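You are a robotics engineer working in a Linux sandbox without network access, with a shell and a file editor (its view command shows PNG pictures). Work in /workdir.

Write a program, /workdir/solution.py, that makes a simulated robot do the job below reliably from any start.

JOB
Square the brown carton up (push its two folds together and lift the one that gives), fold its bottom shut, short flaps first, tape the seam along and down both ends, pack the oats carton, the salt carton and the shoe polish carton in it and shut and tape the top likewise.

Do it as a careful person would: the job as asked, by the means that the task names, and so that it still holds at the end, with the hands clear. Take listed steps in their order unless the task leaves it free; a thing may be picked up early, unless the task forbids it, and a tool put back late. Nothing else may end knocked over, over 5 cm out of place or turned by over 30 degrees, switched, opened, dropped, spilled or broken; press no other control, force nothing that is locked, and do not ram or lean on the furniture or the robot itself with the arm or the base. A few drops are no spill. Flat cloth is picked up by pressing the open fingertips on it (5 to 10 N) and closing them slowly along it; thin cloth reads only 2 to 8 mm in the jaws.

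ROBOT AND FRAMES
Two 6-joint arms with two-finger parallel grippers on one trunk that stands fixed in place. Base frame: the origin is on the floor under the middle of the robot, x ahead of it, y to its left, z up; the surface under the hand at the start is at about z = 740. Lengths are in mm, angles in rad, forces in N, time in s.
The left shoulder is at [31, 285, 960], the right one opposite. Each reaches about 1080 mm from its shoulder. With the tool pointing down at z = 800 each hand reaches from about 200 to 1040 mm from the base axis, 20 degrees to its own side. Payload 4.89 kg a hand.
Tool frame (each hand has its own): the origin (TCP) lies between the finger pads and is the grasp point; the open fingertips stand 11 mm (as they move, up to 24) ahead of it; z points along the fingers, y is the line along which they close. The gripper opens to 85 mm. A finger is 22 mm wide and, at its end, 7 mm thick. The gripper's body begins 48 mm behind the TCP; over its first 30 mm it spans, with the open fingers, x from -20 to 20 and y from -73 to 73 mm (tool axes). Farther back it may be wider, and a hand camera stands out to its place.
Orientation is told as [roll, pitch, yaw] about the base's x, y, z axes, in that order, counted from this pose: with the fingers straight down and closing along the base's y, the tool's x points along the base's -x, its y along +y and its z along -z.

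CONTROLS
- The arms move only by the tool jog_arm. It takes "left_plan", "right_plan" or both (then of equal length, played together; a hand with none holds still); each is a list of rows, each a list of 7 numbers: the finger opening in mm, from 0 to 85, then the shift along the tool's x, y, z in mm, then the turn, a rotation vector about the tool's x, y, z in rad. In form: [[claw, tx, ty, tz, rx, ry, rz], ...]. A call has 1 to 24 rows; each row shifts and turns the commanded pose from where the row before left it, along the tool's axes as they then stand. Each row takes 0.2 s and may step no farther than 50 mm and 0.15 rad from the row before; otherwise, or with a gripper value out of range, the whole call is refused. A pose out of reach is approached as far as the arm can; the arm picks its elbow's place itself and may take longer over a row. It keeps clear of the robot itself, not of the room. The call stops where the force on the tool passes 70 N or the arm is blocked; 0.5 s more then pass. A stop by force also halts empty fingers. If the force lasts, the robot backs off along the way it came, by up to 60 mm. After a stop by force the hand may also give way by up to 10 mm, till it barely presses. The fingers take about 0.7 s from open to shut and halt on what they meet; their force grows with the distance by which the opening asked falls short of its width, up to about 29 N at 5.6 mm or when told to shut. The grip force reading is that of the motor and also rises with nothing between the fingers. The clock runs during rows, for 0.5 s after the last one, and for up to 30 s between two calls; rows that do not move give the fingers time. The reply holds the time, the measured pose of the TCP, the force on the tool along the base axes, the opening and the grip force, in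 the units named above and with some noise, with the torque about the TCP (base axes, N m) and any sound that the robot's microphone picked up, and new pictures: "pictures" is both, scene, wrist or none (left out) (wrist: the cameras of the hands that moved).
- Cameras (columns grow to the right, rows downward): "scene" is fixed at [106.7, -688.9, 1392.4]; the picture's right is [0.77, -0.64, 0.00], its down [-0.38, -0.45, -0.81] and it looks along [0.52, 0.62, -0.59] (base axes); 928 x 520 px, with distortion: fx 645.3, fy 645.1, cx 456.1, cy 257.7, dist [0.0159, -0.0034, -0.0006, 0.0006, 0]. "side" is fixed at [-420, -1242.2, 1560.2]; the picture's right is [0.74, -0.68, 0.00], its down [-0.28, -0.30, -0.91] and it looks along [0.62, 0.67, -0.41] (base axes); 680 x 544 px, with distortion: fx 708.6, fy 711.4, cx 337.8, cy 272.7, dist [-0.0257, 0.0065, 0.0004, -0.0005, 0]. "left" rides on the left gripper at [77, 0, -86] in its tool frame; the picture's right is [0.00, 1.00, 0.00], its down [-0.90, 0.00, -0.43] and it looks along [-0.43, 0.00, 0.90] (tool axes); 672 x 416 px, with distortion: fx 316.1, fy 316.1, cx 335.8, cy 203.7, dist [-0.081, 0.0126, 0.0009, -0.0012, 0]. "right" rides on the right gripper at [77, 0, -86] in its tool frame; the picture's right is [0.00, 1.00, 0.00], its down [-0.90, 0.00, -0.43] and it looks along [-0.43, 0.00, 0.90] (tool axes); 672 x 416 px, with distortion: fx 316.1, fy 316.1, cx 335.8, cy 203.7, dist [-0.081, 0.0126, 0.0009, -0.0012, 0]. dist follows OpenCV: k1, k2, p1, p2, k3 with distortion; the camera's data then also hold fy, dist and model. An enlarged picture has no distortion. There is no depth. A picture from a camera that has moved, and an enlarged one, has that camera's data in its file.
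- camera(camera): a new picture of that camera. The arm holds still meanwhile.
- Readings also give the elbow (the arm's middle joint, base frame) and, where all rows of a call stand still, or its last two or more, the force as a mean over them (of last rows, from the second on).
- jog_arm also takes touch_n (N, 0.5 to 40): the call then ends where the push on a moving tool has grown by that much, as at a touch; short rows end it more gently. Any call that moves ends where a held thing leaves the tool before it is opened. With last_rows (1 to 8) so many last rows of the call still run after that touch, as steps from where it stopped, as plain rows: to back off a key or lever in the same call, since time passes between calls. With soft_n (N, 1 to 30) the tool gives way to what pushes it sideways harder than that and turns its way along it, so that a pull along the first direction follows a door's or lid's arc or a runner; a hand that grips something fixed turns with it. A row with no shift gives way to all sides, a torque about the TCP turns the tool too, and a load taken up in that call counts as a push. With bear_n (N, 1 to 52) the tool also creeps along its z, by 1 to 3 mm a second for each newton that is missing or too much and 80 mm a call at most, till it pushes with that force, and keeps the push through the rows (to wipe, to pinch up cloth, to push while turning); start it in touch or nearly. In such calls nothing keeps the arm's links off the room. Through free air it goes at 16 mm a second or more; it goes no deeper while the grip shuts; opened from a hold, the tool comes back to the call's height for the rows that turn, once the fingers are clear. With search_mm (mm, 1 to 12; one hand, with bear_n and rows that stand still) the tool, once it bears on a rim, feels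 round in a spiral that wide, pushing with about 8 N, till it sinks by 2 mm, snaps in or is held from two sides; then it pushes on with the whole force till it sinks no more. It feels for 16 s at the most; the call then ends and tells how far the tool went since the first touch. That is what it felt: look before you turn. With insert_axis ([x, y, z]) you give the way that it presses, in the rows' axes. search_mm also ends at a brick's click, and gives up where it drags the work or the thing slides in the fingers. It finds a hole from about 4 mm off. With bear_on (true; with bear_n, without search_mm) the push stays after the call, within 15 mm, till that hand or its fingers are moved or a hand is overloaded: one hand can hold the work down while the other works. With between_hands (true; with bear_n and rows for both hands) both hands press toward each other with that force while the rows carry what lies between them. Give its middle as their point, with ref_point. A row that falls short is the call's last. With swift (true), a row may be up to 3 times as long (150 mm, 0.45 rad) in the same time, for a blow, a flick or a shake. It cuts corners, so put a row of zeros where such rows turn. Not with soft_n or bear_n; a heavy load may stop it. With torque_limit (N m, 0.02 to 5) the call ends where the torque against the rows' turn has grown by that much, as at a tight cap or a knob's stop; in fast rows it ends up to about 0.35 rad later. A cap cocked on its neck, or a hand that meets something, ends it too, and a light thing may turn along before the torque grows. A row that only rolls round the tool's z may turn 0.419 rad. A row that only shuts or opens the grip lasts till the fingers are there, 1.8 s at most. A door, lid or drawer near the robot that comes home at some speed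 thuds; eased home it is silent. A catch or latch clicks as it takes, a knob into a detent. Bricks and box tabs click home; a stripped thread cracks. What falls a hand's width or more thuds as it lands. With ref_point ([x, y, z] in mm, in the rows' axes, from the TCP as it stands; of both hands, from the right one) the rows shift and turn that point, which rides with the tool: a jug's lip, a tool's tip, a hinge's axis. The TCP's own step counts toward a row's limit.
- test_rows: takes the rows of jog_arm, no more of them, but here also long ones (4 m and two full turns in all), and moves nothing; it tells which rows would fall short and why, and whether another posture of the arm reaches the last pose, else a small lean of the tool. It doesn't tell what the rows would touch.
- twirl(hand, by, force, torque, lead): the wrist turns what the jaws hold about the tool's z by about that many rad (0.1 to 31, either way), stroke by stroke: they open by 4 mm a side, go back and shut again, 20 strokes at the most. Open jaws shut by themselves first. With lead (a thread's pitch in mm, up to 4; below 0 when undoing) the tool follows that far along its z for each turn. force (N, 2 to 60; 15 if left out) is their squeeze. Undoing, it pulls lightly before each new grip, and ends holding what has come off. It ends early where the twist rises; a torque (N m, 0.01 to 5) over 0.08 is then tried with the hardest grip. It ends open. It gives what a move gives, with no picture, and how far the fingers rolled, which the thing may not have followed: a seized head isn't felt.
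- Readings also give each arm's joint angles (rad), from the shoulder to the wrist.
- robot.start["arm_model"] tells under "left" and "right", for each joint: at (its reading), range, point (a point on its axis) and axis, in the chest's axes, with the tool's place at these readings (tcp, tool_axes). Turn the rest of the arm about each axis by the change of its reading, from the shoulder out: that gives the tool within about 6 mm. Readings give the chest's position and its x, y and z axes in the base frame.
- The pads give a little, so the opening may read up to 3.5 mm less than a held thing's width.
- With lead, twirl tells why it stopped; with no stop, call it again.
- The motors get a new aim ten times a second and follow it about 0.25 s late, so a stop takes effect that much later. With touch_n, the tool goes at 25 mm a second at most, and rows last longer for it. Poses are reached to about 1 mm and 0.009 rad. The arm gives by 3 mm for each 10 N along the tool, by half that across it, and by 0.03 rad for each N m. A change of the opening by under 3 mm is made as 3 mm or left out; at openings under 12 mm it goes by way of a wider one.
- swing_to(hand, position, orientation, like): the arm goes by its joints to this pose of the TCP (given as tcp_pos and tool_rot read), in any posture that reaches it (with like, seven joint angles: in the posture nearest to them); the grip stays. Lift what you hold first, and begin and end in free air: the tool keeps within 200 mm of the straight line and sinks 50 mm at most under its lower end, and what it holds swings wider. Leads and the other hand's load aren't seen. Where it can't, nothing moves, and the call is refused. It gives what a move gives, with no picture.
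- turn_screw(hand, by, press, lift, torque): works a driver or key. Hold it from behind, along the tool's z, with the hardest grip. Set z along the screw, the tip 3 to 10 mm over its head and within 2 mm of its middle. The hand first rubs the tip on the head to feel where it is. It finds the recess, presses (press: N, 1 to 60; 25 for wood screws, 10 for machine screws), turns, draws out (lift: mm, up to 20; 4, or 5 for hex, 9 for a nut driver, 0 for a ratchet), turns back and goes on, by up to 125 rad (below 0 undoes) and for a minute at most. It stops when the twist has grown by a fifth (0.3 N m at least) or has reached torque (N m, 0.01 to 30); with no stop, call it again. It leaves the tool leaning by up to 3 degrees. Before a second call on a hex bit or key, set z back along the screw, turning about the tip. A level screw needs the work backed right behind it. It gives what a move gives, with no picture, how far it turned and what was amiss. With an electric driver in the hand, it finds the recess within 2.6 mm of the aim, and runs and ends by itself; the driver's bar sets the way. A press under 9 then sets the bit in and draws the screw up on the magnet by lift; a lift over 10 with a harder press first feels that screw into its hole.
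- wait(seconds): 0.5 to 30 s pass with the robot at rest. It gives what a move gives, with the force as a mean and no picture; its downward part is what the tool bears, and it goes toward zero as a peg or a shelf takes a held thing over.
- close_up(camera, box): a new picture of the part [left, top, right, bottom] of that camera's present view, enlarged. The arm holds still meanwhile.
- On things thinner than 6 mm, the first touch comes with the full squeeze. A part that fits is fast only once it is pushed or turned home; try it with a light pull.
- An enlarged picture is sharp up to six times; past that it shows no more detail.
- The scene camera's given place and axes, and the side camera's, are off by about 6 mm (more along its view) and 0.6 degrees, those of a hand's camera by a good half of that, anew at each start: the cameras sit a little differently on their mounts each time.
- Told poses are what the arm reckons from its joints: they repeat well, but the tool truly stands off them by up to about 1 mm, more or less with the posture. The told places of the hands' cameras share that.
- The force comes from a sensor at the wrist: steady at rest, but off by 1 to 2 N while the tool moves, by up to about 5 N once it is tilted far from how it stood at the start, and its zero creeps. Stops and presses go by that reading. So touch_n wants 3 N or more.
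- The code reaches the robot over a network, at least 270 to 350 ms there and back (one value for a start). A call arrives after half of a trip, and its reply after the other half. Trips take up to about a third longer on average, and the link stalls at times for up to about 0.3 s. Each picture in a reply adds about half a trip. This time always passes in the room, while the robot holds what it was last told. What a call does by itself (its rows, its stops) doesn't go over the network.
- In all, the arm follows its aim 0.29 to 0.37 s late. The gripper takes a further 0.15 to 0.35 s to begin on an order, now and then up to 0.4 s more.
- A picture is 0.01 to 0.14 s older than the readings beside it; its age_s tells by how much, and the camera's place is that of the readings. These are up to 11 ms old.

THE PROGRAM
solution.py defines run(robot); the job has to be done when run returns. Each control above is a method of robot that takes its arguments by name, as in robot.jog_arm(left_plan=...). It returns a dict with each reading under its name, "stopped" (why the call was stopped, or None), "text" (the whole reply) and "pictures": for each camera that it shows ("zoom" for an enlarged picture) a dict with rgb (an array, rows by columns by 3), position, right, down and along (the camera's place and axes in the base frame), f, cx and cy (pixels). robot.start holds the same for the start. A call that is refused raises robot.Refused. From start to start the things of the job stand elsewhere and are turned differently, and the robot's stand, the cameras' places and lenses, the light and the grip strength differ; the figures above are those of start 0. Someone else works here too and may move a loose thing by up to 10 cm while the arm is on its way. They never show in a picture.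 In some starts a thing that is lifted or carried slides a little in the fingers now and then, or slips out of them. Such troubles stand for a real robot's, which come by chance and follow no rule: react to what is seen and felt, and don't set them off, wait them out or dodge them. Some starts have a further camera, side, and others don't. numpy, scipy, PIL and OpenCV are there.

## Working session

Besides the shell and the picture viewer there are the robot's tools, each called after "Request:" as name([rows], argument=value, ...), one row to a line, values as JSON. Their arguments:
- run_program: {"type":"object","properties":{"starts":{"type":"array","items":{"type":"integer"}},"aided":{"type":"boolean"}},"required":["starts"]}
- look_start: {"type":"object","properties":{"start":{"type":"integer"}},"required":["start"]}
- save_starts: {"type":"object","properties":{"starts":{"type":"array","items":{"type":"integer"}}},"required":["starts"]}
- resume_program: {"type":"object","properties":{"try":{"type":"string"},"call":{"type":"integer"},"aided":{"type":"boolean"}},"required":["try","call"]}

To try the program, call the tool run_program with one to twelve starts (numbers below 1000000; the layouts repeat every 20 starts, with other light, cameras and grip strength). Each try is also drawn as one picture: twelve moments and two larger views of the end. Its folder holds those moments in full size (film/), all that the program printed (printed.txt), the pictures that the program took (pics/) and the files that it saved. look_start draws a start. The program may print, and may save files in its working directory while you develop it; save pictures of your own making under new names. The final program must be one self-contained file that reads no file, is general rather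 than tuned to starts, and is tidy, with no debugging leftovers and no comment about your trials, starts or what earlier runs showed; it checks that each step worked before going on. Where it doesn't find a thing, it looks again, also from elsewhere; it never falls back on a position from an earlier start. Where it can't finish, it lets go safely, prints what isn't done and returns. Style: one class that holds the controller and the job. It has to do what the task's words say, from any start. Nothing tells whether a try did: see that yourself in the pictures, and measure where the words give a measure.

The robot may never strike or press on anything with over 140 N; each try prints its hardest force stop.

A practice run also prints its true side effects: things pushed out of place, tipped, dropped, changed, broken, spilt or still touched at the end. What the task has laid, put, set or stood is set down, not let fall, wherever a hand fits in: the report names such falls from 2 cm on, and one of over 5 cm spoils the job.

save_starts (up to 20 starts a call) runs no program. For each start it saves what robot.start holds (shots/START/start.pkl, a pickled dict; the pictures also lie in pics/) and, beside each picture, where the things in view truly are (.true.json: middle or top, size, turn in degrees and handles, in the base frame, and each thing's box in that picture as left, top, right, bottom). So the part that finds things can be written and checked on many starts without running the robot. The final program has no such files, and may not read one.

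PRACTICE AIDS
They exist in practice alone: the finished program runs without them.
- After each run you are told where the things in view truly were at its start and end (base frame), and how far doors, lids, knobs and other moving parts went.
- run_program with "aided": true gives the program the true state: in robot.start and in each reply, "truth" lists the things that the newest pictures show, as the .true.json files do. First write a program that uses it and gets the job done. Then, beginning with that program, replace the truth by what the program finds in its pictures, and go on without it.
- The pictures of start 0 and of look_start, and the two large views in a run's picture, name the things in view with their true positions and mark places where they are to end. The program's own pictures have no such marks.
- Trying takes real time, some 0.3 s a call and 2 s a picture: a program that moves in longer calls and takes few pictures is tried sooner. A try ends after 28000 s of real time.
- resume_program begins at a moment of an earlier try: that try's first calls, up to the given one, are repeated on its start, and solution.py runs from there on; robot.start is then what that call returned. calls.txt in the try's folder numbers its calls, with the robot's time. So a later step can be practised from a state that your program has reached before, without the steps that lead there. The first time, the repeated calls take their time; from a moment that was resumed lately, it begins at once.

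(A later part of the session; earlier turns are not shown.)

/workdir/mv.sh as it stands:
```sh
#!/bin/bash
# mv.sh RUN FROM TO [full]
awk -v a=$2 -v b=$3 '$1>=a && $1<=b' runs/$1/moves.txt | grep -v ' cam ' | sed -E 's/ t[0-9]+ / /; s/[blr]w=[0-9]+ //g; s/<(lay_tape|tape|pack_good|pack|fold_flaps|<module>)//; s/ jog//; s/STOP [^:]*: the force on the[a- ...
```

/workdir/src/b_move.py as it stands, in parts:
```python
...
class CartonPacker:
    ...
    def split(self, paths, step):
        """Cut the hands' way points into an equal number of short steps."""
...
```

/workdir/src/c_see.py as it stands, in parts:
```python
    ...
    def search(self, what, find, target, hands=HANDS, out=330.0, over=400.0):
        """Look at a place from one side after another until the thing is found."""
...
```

Request:
run_program(starts=[105,107,108,109,110,111,113,114], aided=true)

```text
start 105: the program ran to its end; ended at 195 s after 73 calls; force stops 0; side effects: none; picture: runs/042_start105/film.png
truly, at the start (base frame, mm): brown carton middle [700.0, -102.0, 742.0], turned -108.0 degrees; oats carton middle [782.0, 127.0, 760.0], turned 150.0 degrees; brown carton inside top [657.0, -88.0, 828.0], turned -108.0 degrees; salt carton middle [642.0, 153.0, 758.0], turned 13.0 degrees; shoe polish carton middle [513.0, 136.0, 755.0], turned 162.0 degrees; brown carton back wall middle [646.0, -264.0, 752.0], turned to 178.0 degrees (shut 90.0, open 0.0); brown carton back top flap middle [735.0, -293.0, 752.0], turned to 0.0 degrees (shut 90.0, open 0.0); brown carton right wall middle [635.0, -297.0, 745.0], turned to 2.0 degrees (shut 90.0, open 0.0); brown carton back bottom flap middle [557.0, -234.0, 752.0], turned to 0.0 degrees (shut 90.0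, open 0.0); brown carton right top flap middle [721.0, -325.0, 745.0], turned to -0.0 degrees (shut 90.0, open 0.0); brown carton right bottom flap middle [550.0, -269.0, 745.0], turned to -0.0 degrees (shut 90.0, open 0.0); eight tile middle [640.0, 410.0, 777.0], turned -90.0 degrees; seven tile middle [710.0, 410.0, 777.0], turned -90.0 degrees; brown carton left wall middle [711.0, -69.0, 749.0], turned to 2.0 degrees (shut 90.0, open 0.0); brown carton front top flap middle [789.0, -132.0, 742.0], turned to 0.0 degrees (shut 90.0, open 0.0); brown carton front bottom flap middle [610.0, -73.0, 742.0], turned to 0.0 degrees (shut 90.0, open 0.0)
truly, at the end (base frame, mm): brown carton middle [537.0, -240.0, 876.0], turned -45.0 degrees; oats carton middle [782.0, 127.0, 760.0], turned 150.0 degrees; brown carton inside top [599.0, -180.0, 921.0], turned -45.0 degrees; salt carton middle [642.0, 153.0, 758.0], turned 13.0 degrees; shoe polish carton middle [513.0, 136.0, 755.0], turned 162.0 degrees; red tape gun middle [732.0, -632.0, 768.0], turned 41.0 degrees; brown carton right wall middle [685.0, -267.0, 876.0], turned to 89.7 degrees (shut 90.0, open 0.0); brown carton right bottom flap middle [654.0, -236.0, 926.0], turned to 86.5 degrees (shut 90.0, open 0.0); brown carton right top flap middle [684.0, -267.0, 787.0], turned to -0.0 degrees (shut 90.0, open 0.0); brown carton front bottom flap middle [558.0, -220.0, 959.0], turned to 42.4 degrees (shut 90.0, open 0.0); brown carton left bottom flap middle [544.0, -124.0, 926.0], turned to 86.8 degrees (shut 90.0, open 0.0); top basket middle [665.0, -820.0, 767.0], turned -2.0 degrees; brown carton back bottom flap middle [642.0, -138.0, 961.0], turned to 38.3 degrees (shut 90.0, open 0.0); brown carton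 front top flap middle [538.0, -240.0, 783.0], turned to 1.1 degrees (shut 90.0, open 0.0); brown carton left wall middle [514.0, -93.0, 876.0], turned to 89.7 degrees (shut 90.0, open 0.0); brown carton back wall middle [661.0, -119.0, 876.0], turned to 90.3 degrees (shut 90.0, open 0.0)
truly, parts that move: brown carton back wall turns from 90 (shut) to 0 (open) degrees: 178 at the start, 51 to 178 on the way, 90.3 at the end; brown carton back top flap turns from 90 (shut) to 0 (open) degrees: 0 at the start, -0.4 to 1.2 on the way, 0.3 at the end; brown carton right wall turns from 90 (shut) to 0 (open) degrees: 2 at the start, 2 to 129 on the way, 89.7 at the end; brown carton back bottom flap turns from 90 (shut) to 0 (open) degrees: 0 at the start, 0 to 87 on the way, 38.3 at the end; brown carton right top flap turns from 90 (shut) to 0 (open) degrees: -0 at the start, -0 to -0 on the way, -0 at the end; brown carton right bottom flap turns from 90 (shut) to 0 (open) degrees: -0 at the start, -0 to 97.7 on the way, 86.5 at the end; brown carton left wall turns from 90 (shut) to 0 (open) degrees: 2 at the start, 2 to 129 on the way, 89.7 at the end; brown carton front top flap turns from 90 (shut) to 0 (open) degrees: 0 at the start, -0.4 to 1.3 on the way, 1.1 at the end
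survey 9; square 26; stand_bottom_up 40; fold_flaps 63; FAILED 73 a held thing left the fingers ['tape', 'swing_gun', 'move']

start 107: the program ran to its end; ended at 33 s after 15 calls; force stops 0; side effects: none; picture: runs/042_start107/film.png
truly, at the start (base frame, mm): brown carton middle [645.0, -80.0, 742.0], turned -90.0 degrees; oats carton middle [693.0, 189.0, 760.0], turned -106.0 degrees; brown carton inside top [600.0, -80.0, 828.0], turned -90.0 degrees; salt carton middle [531.0, 269.0, 758.0], turned -70.0 degrees; shoe polish carton middle [530.0, 133.0, 755.0], turned 98.0 degrees; brown carton right top flap middle [735.0, -285.0, 745.0], turned to -0.0 degrees (shut 90.0, open 0.0); brown carton back top flap middle [739.0, -250.0, 752.0], turned to 0.0 degrees (shut 90.0, open 0.0); brown carton right wall middle [645.0, -285.0, 745.0], turned to 2.0 degrees (shut 90.0, open 0.0); brown carton back wall middle [645.0, -250.0, 752.0], turned to 178.0 degrees (shut 90.0, open 0.0); red tape gun middle [669.0, -521.0, 769.0], turned 10.0 degrees; eight tile middle [640.0, 460.0, 777.0], turned -90.0 degrees; brown carton right bottom flap middle [555.0, -285.0, 745.0], turned to -0.0 degrees (shut 90.0, open 0.0); seven tile middle [710.0, 460.0, 777.0], turned -90.0 degrees; brown carton back bottom flap middle [551.0, -250.0, 752.0], turned to 0.0 degrees (shut 90.0, open 0.0); three tile middle [640.0, 510.0, 777.0], turned -90.0 degrees; six tile middle [710.0, 510.0, 777.0], turned -90.0 degrees
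truly, at the end (base frame, mm): brown carton middle [645.0, -80.0, 742.0], turned -90.0 degrees; oats carton middle [693.0, 189.0, 760.0], turned -106.0 degrees; brown carton inside top [600.0, -80.0, 828.0], turned -90.0 degrees; salt carton middle [531.0, 269.0, 758.0], turned -70.0 degrees; shoe polish carton middle [530.0, 133.0, 755.0], turned 98.0 degrees; red tape gun middle [669.0, -521.0, 769.0], turned 10.0 degrees; brown carton left wall middle [645.0, -45.0, 749.0], turned to 2.0 degrees (shut 90.0, open 0.0); brown carton left bottom flap middle [555.0, -45.0, 749.0], turned to 0.0 degrees (shut 90.0, open 0.0); brown carton right wall middle [645.0, -285.0, 745.0], turned to 2.0 degrees (shut 90.0, open 0.0); brown carton right bottom flap middle [555.0, -285.0, 745.0], turned to -0.0 degrees (shut 90.0, open 0.0); brown carton back wall middle [645.0, -250.0, 752.0], turned to 178.0 degrees (shut 90.0, open 0.0); brown carton back bottom flap middle [551.0, -250.0, 752.0], turned to 0.0 degrees (shut 90.0, open 0.0); brown carton front bottom flap middle [551.0, -80.0, 742.0], turned to 0.0 degrees (shut 90.0, open 0.0); brown carton left top flap middle [735.0, -45.0, 749.0], turned to 0.0 degrees (shut 90.0, open 0.0); brown carton right top flap middle [735.0, -285.0, 745.0], turned to -0.0 degrees (shut 90.0, open 0.0); brown carton back top flap middle [739.0, -250.0, 752.0], turned to 0.0 degrees (shut 90.0, open 0.0)
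truly, parts that move: brown carton right top flap turns from 90 (shut) to 0 (open) degrees: -0 at the start, -0 to -0 on the way, -0 at the end; brown carton back top flap turns from 90 (shut) to 0 (open) degrees: 0 at the start, 0 to 0 on the way, 0 at the end; brown carton right wall turns from 90 (shut) to 0 (open) degrees: 2 at the start, 2 to 2 on the way, 2 at the end; brown carton back wall turns from 90 (shut) to 0 (open) degrees: 178 at the start, 178 to 178 on the way, 178 at the end; brown carton right bottom flap turns from 90 (shut) to 0 (open) degrees: -0 at the start, -0 to -0 on the way, -0 at the end; brown carton back bottom flap turns from 90 (shut) to 0 (open) degrees: 0 at the start, 0 to 0 on the way, 0 at the end; brown carton left bottom flap turns from 90 (shut) to 0 (open) degrees: 0 at the start, 0 to 0 on the way, 0 at the end; brown carton front bottom flap turns from 90 (shut) to 0 (open) degrees: 0 at the start, 0 to 0 on the way, 0 at the end
FAILED 15 the carton, the tape gun or one of the goods was not found ['survey']

start 108: the program ran to its end; ended at 859 s after 329 calls; force stops 0; side effects: none; picture: runs/042_start108/film.png
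truly, at the start (base frame, mm): brown carton middle [578.0, -122.0, 742.0], turned -102.0 degrees; oats carton middle [595.0, 112.0, 760.0], turned 172.0 degrees; brown carton inside top [535.0, -112.0, 828.0], turned -102.0 degrees; salt carton middle [618.0, 214.0, 758.0], turned -138.0 degrees; shoe polish carton middle [472.0, 100.0, 755.0], turned -74.0 degrees; brown carton back wall middle [544.0, -288.0, 752.0], turned to 178.0 degrees (shut 90.0, open 0.0); brown carton back bottom flap middle [452.0, -269.0, 752.0], turned to 0.0 degrees (shut 90.0, open 0.0); brown carton right wall middle [537.0, -322.0, 745.0], turned to 2.0 degrees (shut 90.0, open 0.0); brown carton right bottom flap middle [448.0, -304.0, 745.0], turned to -0.0 degrees (shut 90.0, open 0.0); brown carton back top flap middle [636.0, -307.0, 752.0], turned to 0.0 degrees (shut 90.0, open 0.0); brown carton front bottom flap middle [486.0, -102.0, 742.0], turned to 0.0 degrees (shut 90.0, open 0.0); brown carton left wall middle [585.0, -87.0, 749.0], turned to 2.0 degrees (shut 90.0, open 0.0); brown carton left bottom flap middle [497.0, -69.0, 749.0], turned to 0.0 degrees (shut 90.0, open 0.0); brown carton right top flap middle [625.0, -341.0, 745.0], turned to -0.0 degrees (shut 90.0, open 0.0); brown carton front top flap middle [670.0, -141.0, 742.0], turned to 0.0 degrees (shut 90.0, open 0.0); brown carton left top flap middle [673.0, -105.0, 749.0], turned to 0.0 degrees (shut 90.0, open 0.0)
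truly, at the end (base frame, mm): brown carton middle [642.0, -190.0, 792.0], turned -44.0 degrees; oats carton middle [522.0, -197.0, 767.0], turned 40.0 degrees; brown carton inside top [581.0, -252.0, 748.0], turned -44.0 degrees; salt carton middle [643.0, -309.0, 765.0], turned 56.0 degrees; shoe polish carton middle [583.0, -253.0, 758.0], turned -133.0 degrees; brown carton left top flap middle [525.0, -197.0, 839.0], turned to 89.9 degrees (shut 90.0, open 0.0); brown carton left wall middle [494.0, -167.0, 792.0], turned to 89.8 degrees (shut 90.0, open 0.0); brown carton right top flap middle [638.0, -307.0, 839.0], turned to 89.9 degrees (shut 90.0, open 0.0); brown carton right wall middle [669.0, -337.0, 792.0], turned to 89.8 degrees (shut 90.0, open 0.0); brown carton front top flap middle [612.0, -221.0, 843.0], turned to 90.2 degrees (shut 90.0, open 0.0); brown carton back top flap middle [551.0, -284.0, 843.0], turned to 90.0 degrees (shut 90.0, open 0.0); red tape gun middle [721.0, -538.0, 769.0], turned 3.0 degrees; brown carton left bottom flap middle [525.0, -197.0, 745.0], turned to 89.7 degrees (shut 90.0, open 0.0); brown carton right bottom flap middle [638.0, -307.0, 745.0], turned to 89.7 degrees (shut 90.0, open 0.0); brown carton back wall middle [521.0, -314.0, 792.0], turned to 90.2 degrees (shut 90.0, open 0.0); leaflet middle [872.0, -243.0, 873.0], turned -90.0 degrees
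truly, parts that move: brown carton back wall turns from 90 (shut) to 0 (open) degrees: 178 at the start, 50.9 to 178 on the way, 90.2 at the end; brown carton back bottom flap turns from 90 (shut) to 0 (open) degrees: 0 at the start, 0 to 90.3 on the way, 90 at the end; brown carton right wall turns from 90 (shut) to 0 (open) degrees: 2 at the start, 2 to 129.1 on the way, 89.8 at the end; brown carton right bottom flap turns from 90 (shut) to 0 (open) degrees: -0 at the start, -0 to 96.6 on the way, 89.7 at the end; brown carton back top flap turns from 90 (shut) to 0 (open) degrees: 0 at the start, -0.3 to 90.3 on the way, 90 at the end; brown carton front bottom flap turns from 90 (shut) to 0 (open) degrees: 0 at the start, -0.5 to 90.3 on the way, 90 at the end; brown carton left wall turns from 90 (shut) to 0 (open) degrees: 2 at the start, 2 to 129.1 on the way, 89.8 at the end; brown carton left bottom flap turns from 90 (shut) to 0 (open) degrees: 0 at the start, 0 to 96.6 on the way, 89.7 at the end
survey 9; square 26; stand_bottom_up 40; fold_flaps 63;   tape 137 True
tape 137; stand_upright 161; pack 228; fold_flaps 251;   tape 329 True
tape 329;

start 109: the program ran to its end; ended at 400 s after 153 calls; force stops 0; side effects: none; picture: runs/042_start109/film.png
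truly, at the start (base frame, mm): brown carton middle [587.0, -87.0, 742.0], turned -88.0 degrees; oats carton middle [748.0, 194.0, 760.0], turned 175.0 degrees; brown carton inside top [542.0, -88.0, 828.0], turned -88.0 degrees; salt carton middle [589.0, 142.0, 758.0], turned -57.0 degrees; shoe polish carton middle [475.0, 185.0, 755.0], turned 145.0 degrees; brown carton back top flap middle [687.0, -253.0, 752.0], turned to 0.0 degrees (shut 90.0, open 0.0); brown carton right top flap middle [684.0, -288.0, 745.0], turned to -0.0 degrees (shut 90.0, open 0.0); brown carton back wall middle [593.0, -256.0, 752.0], turned to 178.0 degrees (shut 90.0, open 0.0); brown carton right wall middle [594.0, -292.0, 745.0], turned to 2.0 degrees (shut 90.0, open 0.0); eight tile middle [590.0, 460.0, 777.0], turned -90.0 degrees; brown carton back bottom flap middle [499.0, -260.0, 752.0], turned to 0.0 degrees (shut 90.0, open 0.0); brown carton front top flap middle [680.0, -83.0, 742.0], turned to 0.0 degrees (shut 90.0, open 0.0); brown carton right bottom flap middle [505.0, -295.0, 745.0], turned to -0.0 degrees (shut 90.0, open 0.0); seven tile middle [660.0, 460.0, 777.0], turned -90.0 degrees; leaflet middle [930.0, -168.0, 873.0], turned -95.0 degrees; brown carton left top flap middle [675.0, -48.0, 749.0], turned to 0.0 degrees (shut 90.0, open 0.0)
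truly, at the end (base frame, mm): brown carton middle [547.0, -248.0, 876.0], turned -43.0 degrees; oats carton middle [748.0, 194.0, 760.0], turned 175.0 degrees; brown carton inside top [606.0, -185.0, 921.0], turned -43.0 degrees; salt carton middle [589.0, 142.0, 758.0], turned -57.0 degrees; shoe polish carton middle [475.0, 185.0, 755.0], turned 145.0 degrees; brown carton left bottom flap middle [549.0, -131.0, 923.0], turned to 89.7 degrees (shut 90.0, open 0.0); brown carton left wall middle [517.0, -102.0, 876.0], turned to 90.0 degrees (shut 90.0, open 0.0); brown carton back bottom flap middle [636.0, -152.0, 927.0], turned to 90.0 degrees (shut 90.0, open 0.0); brown carton front bottom flap middle [577.0, -217.0, 927.0], turned to 90.0 degrees (shut 90.0, open 0.0); brown carton right bottom flap middle [664.0, -238.0, 923.0], turned to 89.7 degrees (shut 90.0, open 0.0); brown carton right wall middle [696.0, -267.0, 876.0], turned to 90.0 degrees (shut 90.0, open 0.0); red tape gun middle [730.0, -578.0, 769.0], turned 26.0 degrees; brown carton left top flap middle [517.0, -102.0, 787.0], turned to -0.0 degrees (shut 90.0, open 0.0); brown carton back wall middle [665.0, -121.0, 876.0], turned to 90.0 degrees (shut 90.0, open 0.0); brown carton right top flap middle [696.0, -267.0, 787.0], turned to -0.0 degrees (shut 90.0, open 0.0); brown carton back top flap middle [665.0, -121.0, 783.0], turned to 1.4 degrees (shut 90.0, open 0.0)
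truly, parts that move: brown carton back top flap turns from 90 (shut) to 0 (open) degrees: 0 at the start, -0.4 to 1.4 on the way, 1.4 at the end; brown carton right top flap turns from 90 (shut) to 0 (open) degrees: -0 at the start, -0 to -0 on the way, -0 at the end; brown carton back wall turns from 90 (shut) to 0 (open) degrees: 178 at the start, 50.6 to 178 on the way, 90 at the end; brown carton right wall turns from 90 (shut) to 0 (open) degrees: 2 at the start, 2 to 129.4 on the way, 90 at the end; brown carton back bottom flap turns from 90 (shut) to 0 (open) degrees: 0 at the start, 0 to 90.3 on the way, 90 at the end; brown carton front top flap turns from 90 (shut) to 0 (open) degrees: 0 at the start, -0.2 to 1.5 on the way, 0.4 at the end; brown carton right bottom flap turns from 90 (shut) to 0 (open) degrees: -0 at the start, -0 to 96.5 on the way, 89.7 at the end; brown carton left top flap turns from 90 (shut) to 0 (open) degrees: 0 at the start, 0 to 0 on the way, -0 at the end
survey 9; square 26; stand_bottom_up 40; fold_flaps 63;   tape 143 False
FAILED 153 a held thing left the fingers ['tape', 'swing_gun', 'move']

start 110: the program ran to its end; ended at 854 s after 329 calls; force stops 0; side effects: none; picture: runs/042_start110/film.png
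truly, at the start (base frame, mm): brown carton middle [486.0, -155.0, 742.0], turned -87.0 degrees; oats carton middle [675.0, 183.0, 760.0], turned -1.0 degrees; brown carton inside top [441.0, -158.0, 828.0], turned -87.0 degrees; salt carton middle [546.0, 59.0, 758.0], turned -14.0 degrees; shoe polish carton middle [420.0, 172.0, 755.0], turned -84.0 degrees; seven tile middle [610.0, 410.0, 777.0], turned -90.0 degrees; brown carton back wall middle [494.0, -325.0, 752.0], turned to 178.0 degrees (shut 90.0, open 0.0); brown carton back top flap middle [588.0, -320.0, 752.0], turned to 0.0 degrees (shut 90.0, open 0.0); eight tile middle [540.0, 410.0, 777.0], turned -90.0 degrees; brown carton right wall middle [496.0, -360.0, 745.0], turned to 2.0 degrees (shut 90.0, open 0.0); brown carton right top flap middle [586.0, -356.0, 745.0], turned to -0.0 degrees (shut 90.0, open 0.0); brown carton back bottom flap middle [401.0, -330.0, 752.0], turned to 0.0 degrees (shut 90.0, open 0.0); six tile middle [610.0, 460.0, 777.0], turned -90.0 degrees; brown carton right bottom flap middle [406.0, -365.0, 745.0], turned to -0.0 degrees (shut 90.0, open 0.0); three tile middle [540.0, 460.0, 777.0], turned -90.0 degrees; five tile middle [610.0, 510.0, 777.0], turned -90.0 degrees
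truly, at the end (base frame, mm): brown carton middle [634.0, -118.0, 792.0], turned -45.0 degrees; oats carton middle [512.0, -125.0, 767.0], turned -138.0 degrees; brown carton inside top [573.0, -180.0, 748.0], turned -45.0 degrees; salt carton middle [629.0, -242.0, 765.0], turned -132.0 degrees; shoe polish carton middle [574.0, -182.0, 758.0], turned 46.0 degrees; brown carton left top flap middle [517.0, -124.0, 839.0], turned to 89.9 degrees (shut 90.0, open 0.0); brown carton left wall middle [486.0, -94.0, 792.0], turned to 89.9 degrees (shut 90.0, open 0.0); brown carton right top flap middle [629.0, -235.0, 839.0], turned to 89.9 degrees (shut 90.0, open 0.0); brown carton right wall middle [659.0, -266.0, 792.0], turned to 89.9 degrees (shut 90.0, open 0.0); brown carton front top flap middle [603.0, -149.0, 843.0], turned to 90.2 degrees (shut 90.0, open 0.0); brown carton back top flap middle [542.0, -211.0, 843.0], turned to 90.0 degrees (shut 90.0, open 0.0); brown carton left bottom flap middle [517.0, -124.0, 745.0], turned to 89.7 degrees (shut 90.0, open 0.0); brown carton back wall middle [512.0, -242.0, 792.0], turned to 90.1 degrees (shut 90.0, open 0.0); brown carton right bottom flap middle [629.0, -235.0, 745.0], turned to 89.7 degrees (shut 90.0, open 0.0); red tape gun middle [630.0, -570.0, 769.0], turned 31.0 degrees; brown carton front bottom flap middle [603.0, -149.0, 742.0], turned to 90.0 degrees (shut 90.0, open 0.0)
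truly, parts that move: brown carton back wall turns from 90 (shut) to 0 (open) degrees: 178 at the start, 50.9 to 178 on the way, 90.1 at the end; brown carton back top flap turns from 90 (shut) to 0 (open) degrees: 0 at the start, -0.3 to 90.3 on the way, 90 at the end; brown carton right wall turns from 90 (shut) to 0 (open) degrees: 2 at the start, 2 to 129.1 on the way, 89.9 at the end; brown carton right top flap turns from 90 (shut) to 0 (open) degrees: -0 at the start, -0 to 97.8 on the way, 89.9 at the end; brown carton back bottom flap turns from 90 (shut) to 0 (open) degrees: 0 at the start, 0 to 90.3 on the way, 90 at the end; brown carton right bottom flap turns from 90 (shut) to 0 (open) degrees: -0 at the start, -0 to 97.2 on the way, 89.7 at the end; brown carton left bottom flap turns from 90 (shut) to 0 (open) degrees: 0 at the start, 0 to 95.9 on the way, 89.7 at the end; brown carton front bottom flap turns from 90 (shut) to 0 (open) degrees: 0 at the start, -0.5 to 90.3 on the way, 90 at the end
survey 9; square 26; stand_bottom_up 40; fold_flaps 63;   tape 141 True
tape 141; stand_upright 165; pack 236; fold_flaps 259;   tape 329 True
tape 329;

start 111: the program ran to its end; ended at 833 s after 329 calls; force stops 0; side effects: none; picture: runs/042_start111/film.png
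truly, at the start (base frame, mm): brown carton middle [651.0, 4.0, 742.0], turned -99.0 degrees; oats carton middle [809.0, 238.0, 760.0], turned -31.0 degrees; brown carton inside top [607.0, 11.0, 828.0], turned -99.0 degrees; salt carton middle [456.0, 143.0, 758.0], turned 148.0 degrees; shoe polish carton middle [577.0, 305.0, 755.0], turned -152.0 degrees; brown carton back bottom flap middle [532.0, -149.0, 752.0], turned to 0.0 degrees (shut 90.0, open 0.0); brown carton back wall middle [625.0, -164.0, 752.0], turned to 178.0 degrees (shut 90.0, open 0.0); brown carton right bottom flap middle [531.0, -185.0, 745.0], turned to -0.0 degrees (shut 90.0, open 0.0); brown carton front bottom flap middle [558.0, 18.0, 742.0], turned to 0.0 degrees (shut 90.0, open 0.0); brown carton right wall middle [619.0, -199.0, 745.0], turned to 2.0 degrees (shut 90.0, open 0.0); brown carton left bottom flap middle [567.0, 53.0, 749.0], turned to 0.0 degrees (shut 90.0, open 0.0); brown carton left wall middle [656.0, 39.0, 749.0], turned to 2.0 degrees (shut 90.0, open 0.0); brown carton back top flap middle [718.0, -178.0, 752.0], turned to 0.0 degrees (shut 90.0, open 0.0); brown carton right top flap middle [708.0, -212.0, 745.0], turned to -0.0 degrees (shut 90.0, open 0.0); brown carton front top flap middle [744.0, -10.0, 742.0], turned to 0.0 degrees (shut 90.0, open 0.0); brown carton left top flap middle [745.0, 25.0, 749.0], turned to 0.0 degrees (shut 90.0, open 0.0)
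truly, at the end (base frame, mm): brown carton middle [663.0, -97.0, 792.0], turned -44.0 degrees; oats carton middle [542.0, -104.0, 767.0], turned -143.0 degrees; brown carton inside top [602.0, -158.0, 748.0], turned -44.0 degrees; salt carton middle [664.0, -214.0, 765.0], turned 60.0 degrees; shoe polish carton middle [605.0, -159.0, 758.0], turned 46.0 degrees; brown carton left top flap middle [546.0, -103.0, 839.0], turned to 89.9 degrees (shut 90.0, open 0.0); brown carton left wall middle [515.0, -73.0, 792.0], turned to 89.8 degrees (shut 90.0, open 0.0); brown carton right top flap middle [658.0, -214.0, 839.0], turned to 89.9 degrees (shut 90.0, open 0.0); brown carton right wall middle [689.0, -244.0, 792.0], turned to 89.8 degrees (shut 90.0, open 0.0); brown carton front top flap middle [633.0, -127.0, 843.0], turned to 90.2 degrees (shut 90.0, open 0.0); brown carton back top flap middle [572.0, -190.0, 843.0], turned to 90.1 degrees (shut 90.0, open 0.0); red tape gun middle [661.0, -434.0, 769.0], turned 0.0 degrees; brown carton left bottom flap middle [546.0, -103.0, 745.0], turned to 89.7 degrees (shut 90.0, open 0.0); brown carton right bottom flap middle [658.0, -214.0, 745.0], turned to 89.7 degrees (shut 90.0, open 0.0); brown carton back wall middle [541.0, -221.0, 792.0], turned to 90.2 degrees (shut 90.0, open 0.0); brown carton front bottom flap middle [633.0, -127.0, 742.0], turned to 90.0 degrees (shut 90.0, open 0.0)
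truly, parts that move: brown carton back bottom flap turns from 90 (shut) to 0 (open) degrees: 0 at the start, 0 to 90.3 on the way, 90 at the end; brown carton back wall turns from 90 (shut) to 0 (open) degrees: 178 at the start, 50.9 to 178 on the way, 90.2 at the end; brown carton right bottom flap turns from 90 (shut) to 0 (open) degrees: -0 at the start, -0 to 96.9 on the way, 89.7 at the end; brown carton front bottom flap turns from 90 (shut) to 0 (open) degrees: 0 at the start, -0.6 to 90.3 on the way, 90 at the end; brown carton right wall turns from 90 (shut) to 0 (open) degrees: 2 at the start, 2 to 129.1 on the way, 89.8 at the end; brown carton left bottom flap turns from 90 (shut) to 0 (open) degrees: 0 at the start, 0 to 97.3 on the way, 89.7 at the end; brown carton left wall turns from 90 (shut) to 0 (open) degrees: 2 at the start, 2 to 129.1 on the way, 89.8 at the end; brown carton back top flap turns from 90 (shut) to 0 (open) degrees: 0 at the start, -0.4 to 90.3 on the way, 90.1 at the end
survey 9; square 26; stand_bottom_up 40; fold_flaps 63;   tape 136 True
tape 136; stand_upright 160; pack 238; fold_flaps 261;   tape 329 True
tape 329;

start 113: the program ran to its end; ended at 357 s after 141 calls; force stops 0; side effects: tier high was pushed out of place; picture: runs/042_start113/film.png
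truly, at the start (base frame, mm): brown carton middle [696.0, -116.0, 742.0], turned -101.0 degrees; oats carton middle [725.0, 64.0, 760.0], turned 171.0 degrees; brown carton inside top [652.0, -108.0, 828.0], turned -101.0 degrees; salt carton middle [657.0, 202.0, 758.0], turned 77.0 degrees; shoe polish carton middle [877.0, 122.0, 755.0], turned -116.0 degrees; brown carton back bottom flap middle [572.0, -265.0, 752.0], turned to 0.0 degrees (shut 90.0, open 0.0); brown carton back wall middle [664.0, -283.0, 752.0], turned to 178.0 degrees (shut 90.0, open 0.0); brown carton right bottom flap middle [570.0, -301.0, 745.0], turned to -0.0 degrees (shut 90.0, open 0.0); brown carton right wall middle [658.0, -317.0, 745.0], turned to 2.0 degrees (shut 90.0, open 0.0); brown carton front bottom flap middle [603.0, -98.0, 742.0], turned to 0.0 degrees (shut 90.0, open 0.0); brown carton left bottom flap middle [614.0, -65.0, 749.0], turned to 0.0 degrees (shut 90.0, open 0.0); brown carton back top flap middle [757.0, -300.0, 752.0], turned to 0.0 degrees (shut 90.0, open 0.0); brown carton left wall middle [702.0, -81.0, 749.0], turned to 2.0 degrees (shut 90.0, open 0.0); brown carton right top flap middle [746.0, -334.0, 745.0], turned to -0.0 degrees (shut 90.0, open 0.0); brown carton front top flap middle [788.0, -133.0, 742.0], turned to 0.0 degrees (shut 90.0, open 0.0); brown carton left top flap middle [791.0, -98.0, 749.0], turned to 0.0 degrees (shut 90.0, open 0.0)
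truly, at the end (base frame, mm): brown carton middle [588.0, -240.0, 876.0], turned -46.0 degrees; oats carton middle [725.0, 64.0, 760.0], turned 171.0 degrees; brown carton inside top [651.0, -179.0, 921.0], turned -46.0 degrees; salt carton middle [657.0, 202.0, 758.0], turned 77.0 degrees; shoe polish carton middle [877.0, 122.0, 755.0], turned -116.0 degrees; brown carton back bottom flap middle [683.0, -150.0, 927.0], turned to 90.1 degrees (shut 90.0, open 0.0); brown carton left bottom flap middle [597.0, -123.0, 923.0], turned to 89.9 degrees (shut 90.0, open 0.0); brown carton back wall middle [714.0, -120.0, 876.0], turned to 90.3 degrees (shut 90.0, open 0.0); brown carton left wall middle [567.0, -92.0, 876.0], turned to 89.7 degrees (shut 90.0, open 0.0); red tape gun middle [733.0, -727.0, 768.0], turned -22.0 degrees; brown carton front bottom flap middle [619.0, -210.0, 927.0], turned to 90.1 degrees (shut 90.0, open 0.0); brown carton right bottom flap middle [706.0, -236.0, 923.0], turned to 89.9 degrees (shut 90.0, open 0.0); brown carton back top flap middle [714.0, -120.0, 783.0], turned to 0.5 degrees (shut 90.0, open 0.0); brown carton left top flap middle [567.0, -92.0, 787.0], turned to 0.0 degrees (shut 90.0, open 0.0); top basket middle [714.0, -878.0, 767.0], turned -2.0 degrees; brown carton right wall middle [736.0, -267.0, 876.0], turned to 89.7 degrees (shut 90.0, open 0.0)
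truly, parts that move: brown carton back bottom flap turns from 90 (shut) to 0 (open) degrees: 0 at the start, 0 to 90.3 on the way, 90.1 at the end; brown carton back wall turns from 90 (shut) to 0 (open) degrees: 178 at the start, 50.8 to 178 on the way, 90.3 at the end; brown carton right bottom flap turns from 90 (shut) to 0 (open) degrees: -0 at the start, -0 to 96.3 on the way, 89.9 at the end; brown carton right wall turns from 90 (shut) to 0 (open) degrees: 2 at the start, 2 to 129.2 on the way, 89.7 at the end; brown carton front bottom flap turns from 90 (shut) to 0 (open) degrees: 0 at the start, -0.8 to 90.3 on the way, 90.1 at the end; brown carton left bottom flap turns from 90 (shut) to 0 (open) degrees: 0 at the start, 0 to 97.5 on the way, 89.9 at the end; brown carton back top flap turns from 90 (shut) to 0 (open) degrees: 0 at the start, -0.5 to 1 on the way, 0.5 at the end; brown carton left wall turns from 90 (shut) to 0 (open) degrees: 2 at the start, 2 to 129.2 on the way, 89.7 at the end
survey 9; square 33; stand_bottom_up 47; fold_flaps 70; FAILED 141 a held thing left the fingers ['tape', 'put_gun_back', 'swing_gun', 'move']

start 114: the program ran to its end; ended at 882 s after 339 calls; force stops 0; side effects: none; picture: runs/042_start114/film.png
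truly, at the start (base frame, mm): brown carton middle [695.0, -230.0, 742.0], turned -90.0 degrees; oats carton middle [876.0, 49.0, 760.0], turned 110.0 degrees; brown carton inside top [650.0, -230.0, 828.0], turned -90.0 degrees; salt carton middle [696.0, -22.0, 758.0], turned -160.0 degrees; shoe polish carton middle [571.0, 102.0, 755.0], turned 140.0 degrees; brown carton right bottom flap middle [605.0, -435.0, 745.0], turned to -0.0 degrees (shut 90.0, open 0.0); brown carton back bottom flap middle [601.0, -400.0, 752.0], turned to 0.0 degrees (shut 90.0, open 0.0); brown carton right wall middle [695.0, -435.0, 745.0], turned to 2.0 degrees (shut 90.0, open 0.0); brown carton back wall middle [695.0, -400.0, 752.0], turned to 178.0 degrees (shut 90.0, open 0.0); brown carton right top flap middle [785.0, -435.0, 745.0], turned to -0.0 degrees (shut 90.0, open 0.0); red tape gun middle [719.0, -671.0, 769.0], turned 10.0 degrees; brown carton back top flap middle [789.0, -400.0, 752.0], turned to 0.0 degrees (shut 90.0, open 0.0); eight tile middle [690.0, 310.0, 777.0], turned -90.0 degrees; brown carton front bottom flap middle [601.0, -230.0, 742.0], turned to 0.0 degrees (shut 90.0, open 0.0); seven tile middle [760.0, 310.0, 777.0], turned -90.0 degrees; three tile middle [690.0, 360.0, 777.0], turned -90.0 degrees
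truly, at the end (base frame, mm): brown carton middle [688.0, -176.0, 792.0], turned -44.0 degrees; oats carton middle [574.0, -180.0, 767.0], turned 33.0 degrees; brown carton inside top [627.0, -238.0, 748.0], turned -44.0 degrees; salt carton middle [691.0, -293.0, 765.0], turned 59.0 degrees; shoe polish carton middle [633.0, -239.0, 758.0], turned -133.0 degrees; brown carton left top flap middle [571.0, -183.0, 839.0], turned to 89.9 degrees (shut 90.0, open 0.0); brown carton left wall middle [540.0, -153.0, 792.0], turned to 89.8 degrees (shut 90.0, open 0.0); brown carton right top flap middle [683.0, -293.0, 839.0], turned to 89.9 degrees (shut 90.0, open 0.0); brown carton right wall middle [714.0, -324.0, 792.0], turned to 89.8 degrees (shut 90.0, open 0.0); brown carton front top flap middle [657.0, -207.0, 843.0], turned to 90.1 degrees (shut 90.0, open 0.0); brown carton back top flap middle [597.0, -270.0, 843.0], turned to 90.0 degrees (shut 90.0, open 0.0); brown carton left bottom flap middle [571.0, -183.0, 745.0], turned to 89.7 degrees (shut 90.0, open 0.0); brown carton back wall middle [566.0, -300.0, 792.0], turned to 90.2 degrees (shut 90.0, open 0.0); brown carton right bottom flap middle [683.0, -293.0, 745.0], turned to 89.7 degrees (shut 90.0, open 0.0); brown carton front bottom flap middle [657.0, -207.0, 742.0], turned to 90.0 degrees (shut 90.0, open 0.0); brown carton back bottom flap middle [597.0, -270.0, 742.0], turned to 90.0 degrees (shut 90.0, open 0.0)
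truly, parts that move: brown carton right bottom flap turns from 90 (shut) to 0 (open) degrees: -0 at the start, -0 to 97.4 on the way, 89.7 at the end; brown carton back bottom flap turns from 90 (shut) to 0 (open) degrees: 0 at the start, 0 to 90.3 on the way, 90 at the end; brown carton right wall turns from 90 (shut) to 0 (open) degrees: 2 at the start, 2 to 129.5 on the way, 89.8 at the end; brown carton back wall turns from 90 (shut) to 0 (open) degrees: 178 at the start, 50.5 to 178 on the way, 90.2 at the end; brown carton right top flap turns from 90 (shut) to 0 (open) degrees: -0 at the start, -0 to 97.2 on the way, 89.9 at the end; brown carton back top flap turns from 90 (shut) to 0 (open) degrees: 0 at the start, -0.5 to 90.3 on the way, 90 at the end; brown carton front bottom flap turns from 90 (shut) to 0 (open) degrees: 0 at the start, -0.7 to 90.3 on the way, 90 at the end; brown carton left bottom flap turns from 90 (shut) to 0 (open) degrees: 0 at the start, 0 to 96.7 on the way, 89.7 at the end
survey 9; square 26; stand_bottom_up 40; fold_flaps 63;   tape 142 True
tape 142; stand_upright 166; pack 237; fold_flaps 260;   tape 339 True
tape 339;
```

```bash
cd /workdir; ./mv.sh 042_start105 64 74; echo; ./mv.sh 042_start109 135 154; echo; ./mv.sh 042_start113 132 142; grep -c "left the tool" runs/042_*/moves.txt; grep -h "left the tool" runs/042_*/moves.txt | awk '{print $3}' | sort | uniq -c
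```

```text
64 travel<look | r[628 -582 1047] F[-0.1 0.2 -0.1] g85/0 c[599.5 -180. 876. ] y-45.0 
66 travel<fetch_gun | r[657 -541 1072] F[0.2 2.1 0.1] g60/0 c[599.5 -180. 876. ] y-45.0 
67 travel<fetch_gun | r[664 -531 862] F[0.3 1.7 0.5] g60/0 c[599.5 -180. 876. ] y-45.0 
69 fetch_gun | r[664 -533 807] F[0.2 2.2 0.2] g60/0 c[599.5 -180. 876. ] y-45.0 
70 fetch_gun | r[663 -532 772] F[0.3 2.6 0.1] g60/0 c[599.5 -180. 876. ] y-45.0 
71 grip<fetch_gun | r[663 -532 772] F[0.5 2.6 0.3] g22/20 c[599.5 -180. 876. ] y-45.0 
72 fetch_gun | r[664 -532 831] F[0.3 2.3 -4.3] g22/21 c[599.5 -180. 876. ] y-45.0 @red [713 -505 826 10 3]
73 swing_gun | r[664 -532 975] F[0.5 2.4 -0.2] g0/17 STOP row 6 (right hand): the held thing left the too c[599.5 -180. 876. ] y-45.0 heard=thud @red [733 -632 771 41 177

135 swing_gun<put_gun_back | r[669 -500 832] F[1.7 0.6 -4.7] g22/41 c[606.5 -184.5 876. ] y-43.0 @red [728 -487 806 -4 0]
136 put_gun_back | r[670 -499 802] F[2.1 0.2 -3.9] g22/41 c[606.5 -184.5 876. ] y-43.0 @red [728 -486 775 -4 0]
137 put_gun_back | r[670 -500 795] F[1.7 0.5 -2.8] g22/40 TOUCH [606.5 -184.5 876. ] y-43.0 @red [728 -487 769 -4 0]
138 grip<put_gun_back | r[670 -500 795] F[1.9 0.7 -0.4] g60/0 c[606.5 -184.5 876. ] y-43.0 
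139 put_gun_back | r[670 -500 884] F[2.3 0.9 0.1] g60/0 c[606.5 -184.5 876. ] y-43.0 
140 travel<look | l[537 5 1083] F[0.9 1.5 0.8] g85/0 | r[693 -428 1098] F[0.9 0.2 0.5] g85/0 c[606.5 -184.5 876. ] y-43.0 
141 travel<look | l[441 -23 1095] F[0.9 0.7 0.6] g85/0 | r[714 -354 1124] F[-0.3 -1.3 0.3] g85/0 c[606.5 -184.5 876. ] y-43.0 
144 travel<look | r[641 -557 1048] F[0. 0.2 0.6] g85/0 c[606.5 -184.5 876. ] y-43.0 
146 travel<fetch_gun | r[666 -517 1071] F[1. 1.4 0.2] g60/0 c[606.5 -184.5 876. ] y-43.0 
147 travel<fetch_gun | r[676 -501 862] F[1.5 1.3 -0.2] g60/0 c[606.5 -184.5 876. ] y-43.0 
149 fetch_gun | r[676 -501 808] F[1.3 1.1 0.7] g60/0 c[606.5 -184.5 876. ] y-43.0 
150 fetch_gun | r[675 -501 772] F[1.7 1.1 0.5] g60/0 c[606.5 -184.5 876. ] y-43.0 
151 grip<fetch_gun | r[675 -501 772] F[1.7 0.8 0.8] g22/40 c[606.5 -184.5 876. ] y-43.0 
152 fetch_gun | r[676 -501 832] F[1.5 0.3 -4.4] g22/40 c[606.5 -184.5 876. ] y-43.0 @red [729 -487 830 -3 0]
153 swing_gun | r[676 -501 1059] F[1.8 1.7 -0.9] g0/31 STOP row 9 (right hand): the held thing left the too c[606.5 -184.5 876. ] y-43.0 heard=thud @red [730 -578 769 26 

132 press | r[448 38 1027] F[-0.6 4.8 -5.1] g22/35 c[651. -180. 876.] y-46.0 
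133 wai press mean l[0.3 -0.3 17.1] r[-0.4 5. -5.3] 
134 roll | r[448 38 988] F[-0.7 5.4 -3.8] g22/36 c[651.5 -180. 876. ] y-46.0 heard=rip @red [488 0 982 -46 90]
135 roll | r[480 4 1034] F[1.4 2.5 -6.9] g22/35 c[651.5 -180. 876. ] y-46.0 @red [516 -30 1010 -47 90]
136 roll | r[493 -10 1048] F[1. 3.6 -5.8] g22/35 c[651.5 -180. 876. ] y-46.0 heard=snap @red [527 -42 1018 -47 90]
137 lay_tape | r[467 17 1059] F[3.5 0.2 -5.6] g22/35 c[651.5 -180. 876. ] y-46.0 @red [501 -14 1027 -47 90]
138 lay_tape | l[690 32 1055] F[-0.2 0.2 0.6] g0/28 c[651.5 -179.5 876. ] y-46.0 
139 lay_tape | r[499 -18 1181] F[2.6 0.6 -5.5] g22/34 c[651.5 -179.5 876. ] y-46.0 @red [526 -42 1139 -46 91]
140 swing_gun<put_gun_back | r[590 -447 1172] F[2.7 -0.2 -4.9] g22/35 c[651.5 -179.5 876. ] y-46.0 @red [623 -407 1157 36 26]
141 swing_gun<put_gun_back | r[675 -643 990] F[2.7 0.1 -1.1] g0/28 STOP row 17 (right hand): the held thing left the to c[651.5 -179.5 876. ] y-46.0 heard=thud @red [733 
runs/042_start105/moves.txt:0
runs/042_start107/moves.txt:0
runs/042_start108/moves.txt:2
runs/042_start109/moves.txt:1
runs/042_start110/moves.txt:2
runs/042_start111/moves.txt:1
runs/042_start113/moves.txt:1
runs/042_start114/moves.txt:2
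      8 lay_tape<tape
      1 travel<pack_good
```

View /workdir/runs/042_start113/film.png

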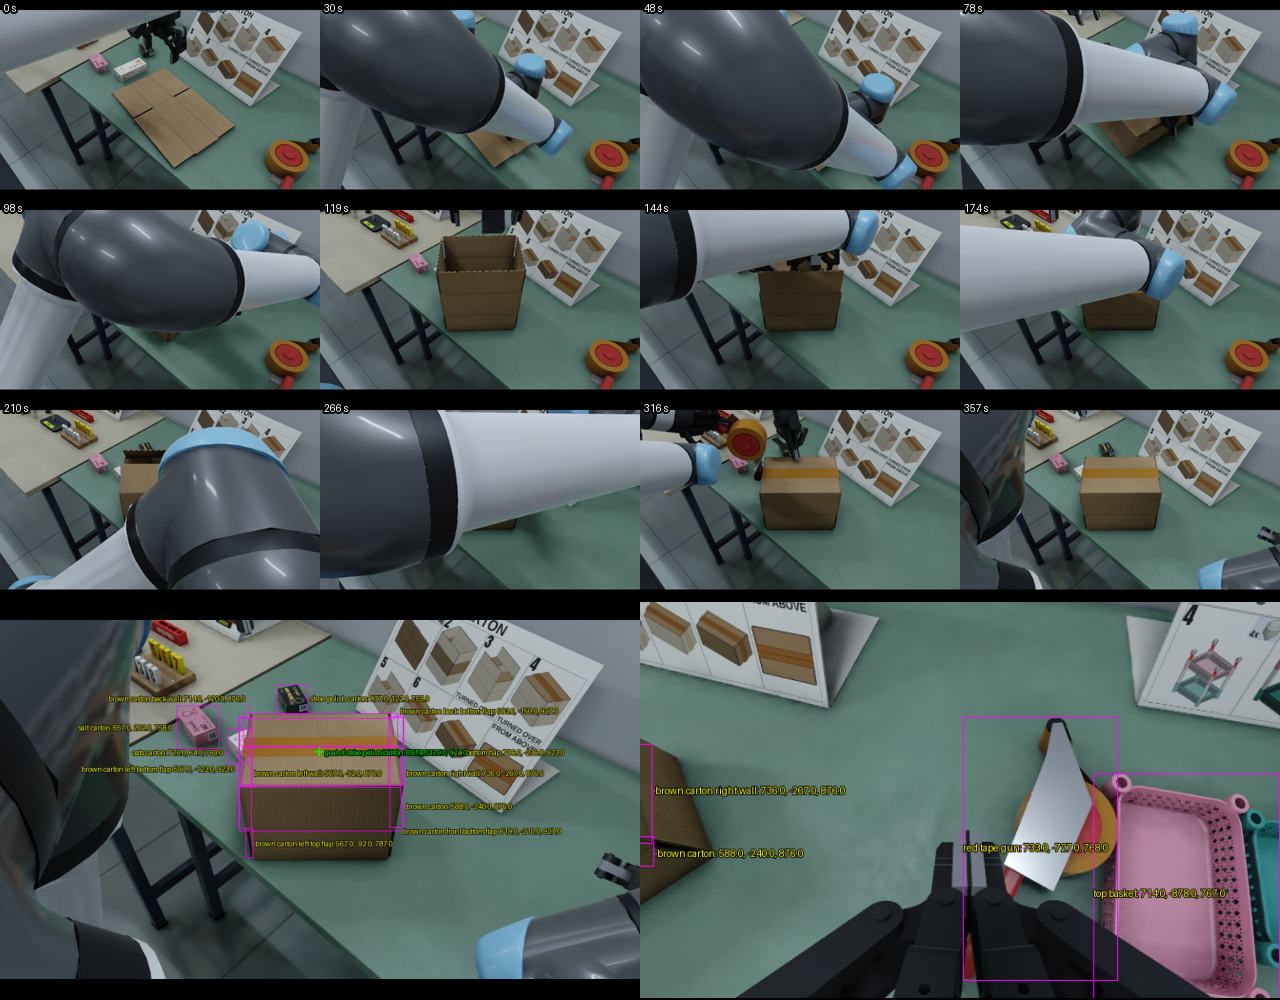

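```bash
cd /workdir && cat > tmp/slide.py <<'P'
import re,sys,numpy as np
for r in sys.argv[1:]:
    last=None; o=[]
    for l in open(r+'/moves.txt'):
        m=re.search(r'\| r\[([^]]*)\] F\[[^]]*\] g(\d+)/(\d+)',l); g=re.search(r'@red \[([^]]*)\]',l)
        if m and g:
            p=np.array(m[1].split(),float); q=np.array(g[1].split(),float); d=np.linalg.norm(p-q[:3])
            if int(m[2])>30: last=None; continue
            if last is None or abs(d-last)>3: o.append('%s %s d%.0f dz%.0f t%.0f g%s/%s'%(l.split()[0],l.split()[2].split('<')[0],d,q[2]-p[2],q[4],m[2],m[3])); last=d
    print(r[-3:],'; '.join(o))
P
python tmp/slide.py runs/042_*; grep -h "left the tool" runs/042_*/moves.txt | grep pack_good | cut -c1-220;  grep -l "pack_good.*left the tool" runs/042_*/moves.txt; ./mv.sh 042_start109 70 100
```

```text
105 72 fetch_gun d56 dz-5 t3 g22/21; 73 swing_gun d237 dz-204 t177 g0/17
107 
108 72 fetch_gun d55 dz-3 t0 g22/29
109 72 fetch_gun d63 dz-36 t10 g22/41; 86 lay_tape d67 dz-60 t87 g22/41; 152 fetch_gun d55 dz-2 t0 g22/40; 153 swing_gun d305 dz-290 t0 g0/31
110 72 fetch_gun d55 dz-2 t1 g22/36
111 72 fetch_gun d53 dz-3 t1 g22/25
113 79 fetch_gun d55 dz-3 t0 g22/35; 141 swing_gun d243 dz-221 t177 g0/28
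114 72 fetch_gun d53 dz-3 t0 g22/33
217 jog travel<pack_good | l[592 247 985] F[ 0.7  0.5 -0.3] g48/0 STOP row 9 (left hand): the held thing left the tool c[ 601.  -158.5  792. ] y-45.0 t90 bw=90 lw=90  heard=thud @shoe[ 575  279  755 -162    0]
runs/042_start111/moves.txt
70 fetch_gun | r[670 -496 771] F[1.2 1.3 0.7] g60/0 c[597.5 -181. 876. ] y-45.0 
71 grip<fetch_gun | r[670 -496 772] F[0.4 1.9 0.6] g22/41 c[597.5 -181. 876. ] y-45.0 
72 fetch_gun | r[671 -496 832] F[2.3 1.2 -4.7] g22/41 c[597.5 -181. 876. ] y-45.0 @red [722 -485 796 -7 10]
73 swing_gun | r[624 -517 1172] F[1.5 0.8 -4. ] g22/41 c[597.5 -181. 876. ] y-45.0 @red [644 -490 1118 60 49]
74 swing_gun | r[754 -415 1194] F[0.4 -1.2 -4.4] g22/41 c[597.5 -181. 876. ] y-45.0 @red [778 -389 1142 107 100]
75 swing_gun | r[802 -384 1200] F[1.2 -1.7 -4.1] g22/41 c[597.5 -181. 876. ] y-45.0 @red [827 -358 1147 107 100]
77 travel<look | l[442 -23 1241] F[0.9 1.1 0.6] g85/0 c[597.5 -181. 876. ] y-45.0 
78 see bottom up [598.9 -180.7 877.7] y-44.9 sh89 [74.8 70.4 43.1 44.1] met 0.92 | c[597.5 -181. 876. ] y-45.0 
79 travel | l[549 -132 1014] F[1.2 1.2 0.5] g85/0 c[597.5 -181. 876. ] y-45.0 
80 wai lay_tape mean l[1.1 1.2 0.7] r[1.4 -1.6 -3.7] 
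81 lay_tape | l[551 -133 949] F[-0.5 1.5 10.9] g87/5 c[598.5 -181. 876. ] y-45.0 
82 press | l[551 -133 941] F[2.2 -0.4 14.6] g88/6 c[598.5 -180.5 876. ] y-45.0 
83 wai press mean l[2.1 -0.6 14.8] r[1.6 -1.9 -3.9] 
84 press | l[551 -133 941] F[2.1 0. 18. ] g88/6 c[598.5 -180.5 876. ] y-45.0 
85 wai press mean l[2. 0.1 18.4] r[1.5 -1.6 -3.8] 
86 lay_tape | r[783 -397 1022] F[0.3 -2.8 -3.7] g22/41 c[598.5 -180.5 876. ] y-45.0 @red [788 -368 962 141 87]
87 wai lay_tape mean l[1.8 0.5 17.9] r[0.4 -2.6 -3.9] 
88 press | r[776 -387 1020] F[0.6 -2.5 -3.6] g22/41 c[598.5 -180.5 876. ] y-45.0 @red [781 -359 961 142 87]
89 wai press mean l[2. 0.3 17.7] r[0.7 -2.2 -3.7] 
90 press | r[772 -384 1021] F[4.6 -5.9 -2.8] g22/41 c[598.5 -180.5 876. ] y-45.0 @red [778 -357 961 141 87]
91 wai press mean l[1.8 0.6 17.9] r[4.1 -6. -2.8] 
92 press | r[771 -383 1021] F[5. -5.9 -3.7] g22/41 c[598.5 -180.5 876. ] y-45.0 
93 wai press mean l[1.5 1. 18.2] r[4.9 -5.8 -3.8] 
94 press | r[771 -382 1021] F[4.7 -5.7 -3.4] g22/41 c[598. -180.5 876. ] y-45.0 
95 wai press mean l[1.3 1.1 17.9] r[4.8 -5.6 -3.5] 
96 press | r[769 -382 1022] F[5.5 -6.7 -2.8] g22/41 c[598. -180.5 876. ] y-45.0 
97 wai press mean l[1.3 1.4 18. ] r[5.3 -6.4 -2.8] 
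98 roll | r[750 -362 1108] F[0.7 -1.1 -4.2] g22/41 c[598. -180.5 876. ] y-45.0 heard=rip @red [763 -342 1047 144 87]
99 roll | r[724 -336 1122] F[2. -2.4 1. ] g22/40 c[598. -180.5 876. ] y-45.0 heard=rip @red [740 -318 1061 145 87]
100 wai lay_tape mean l[1.8 0.7 17.5] r[2.3 -2.2 1.3] 
```

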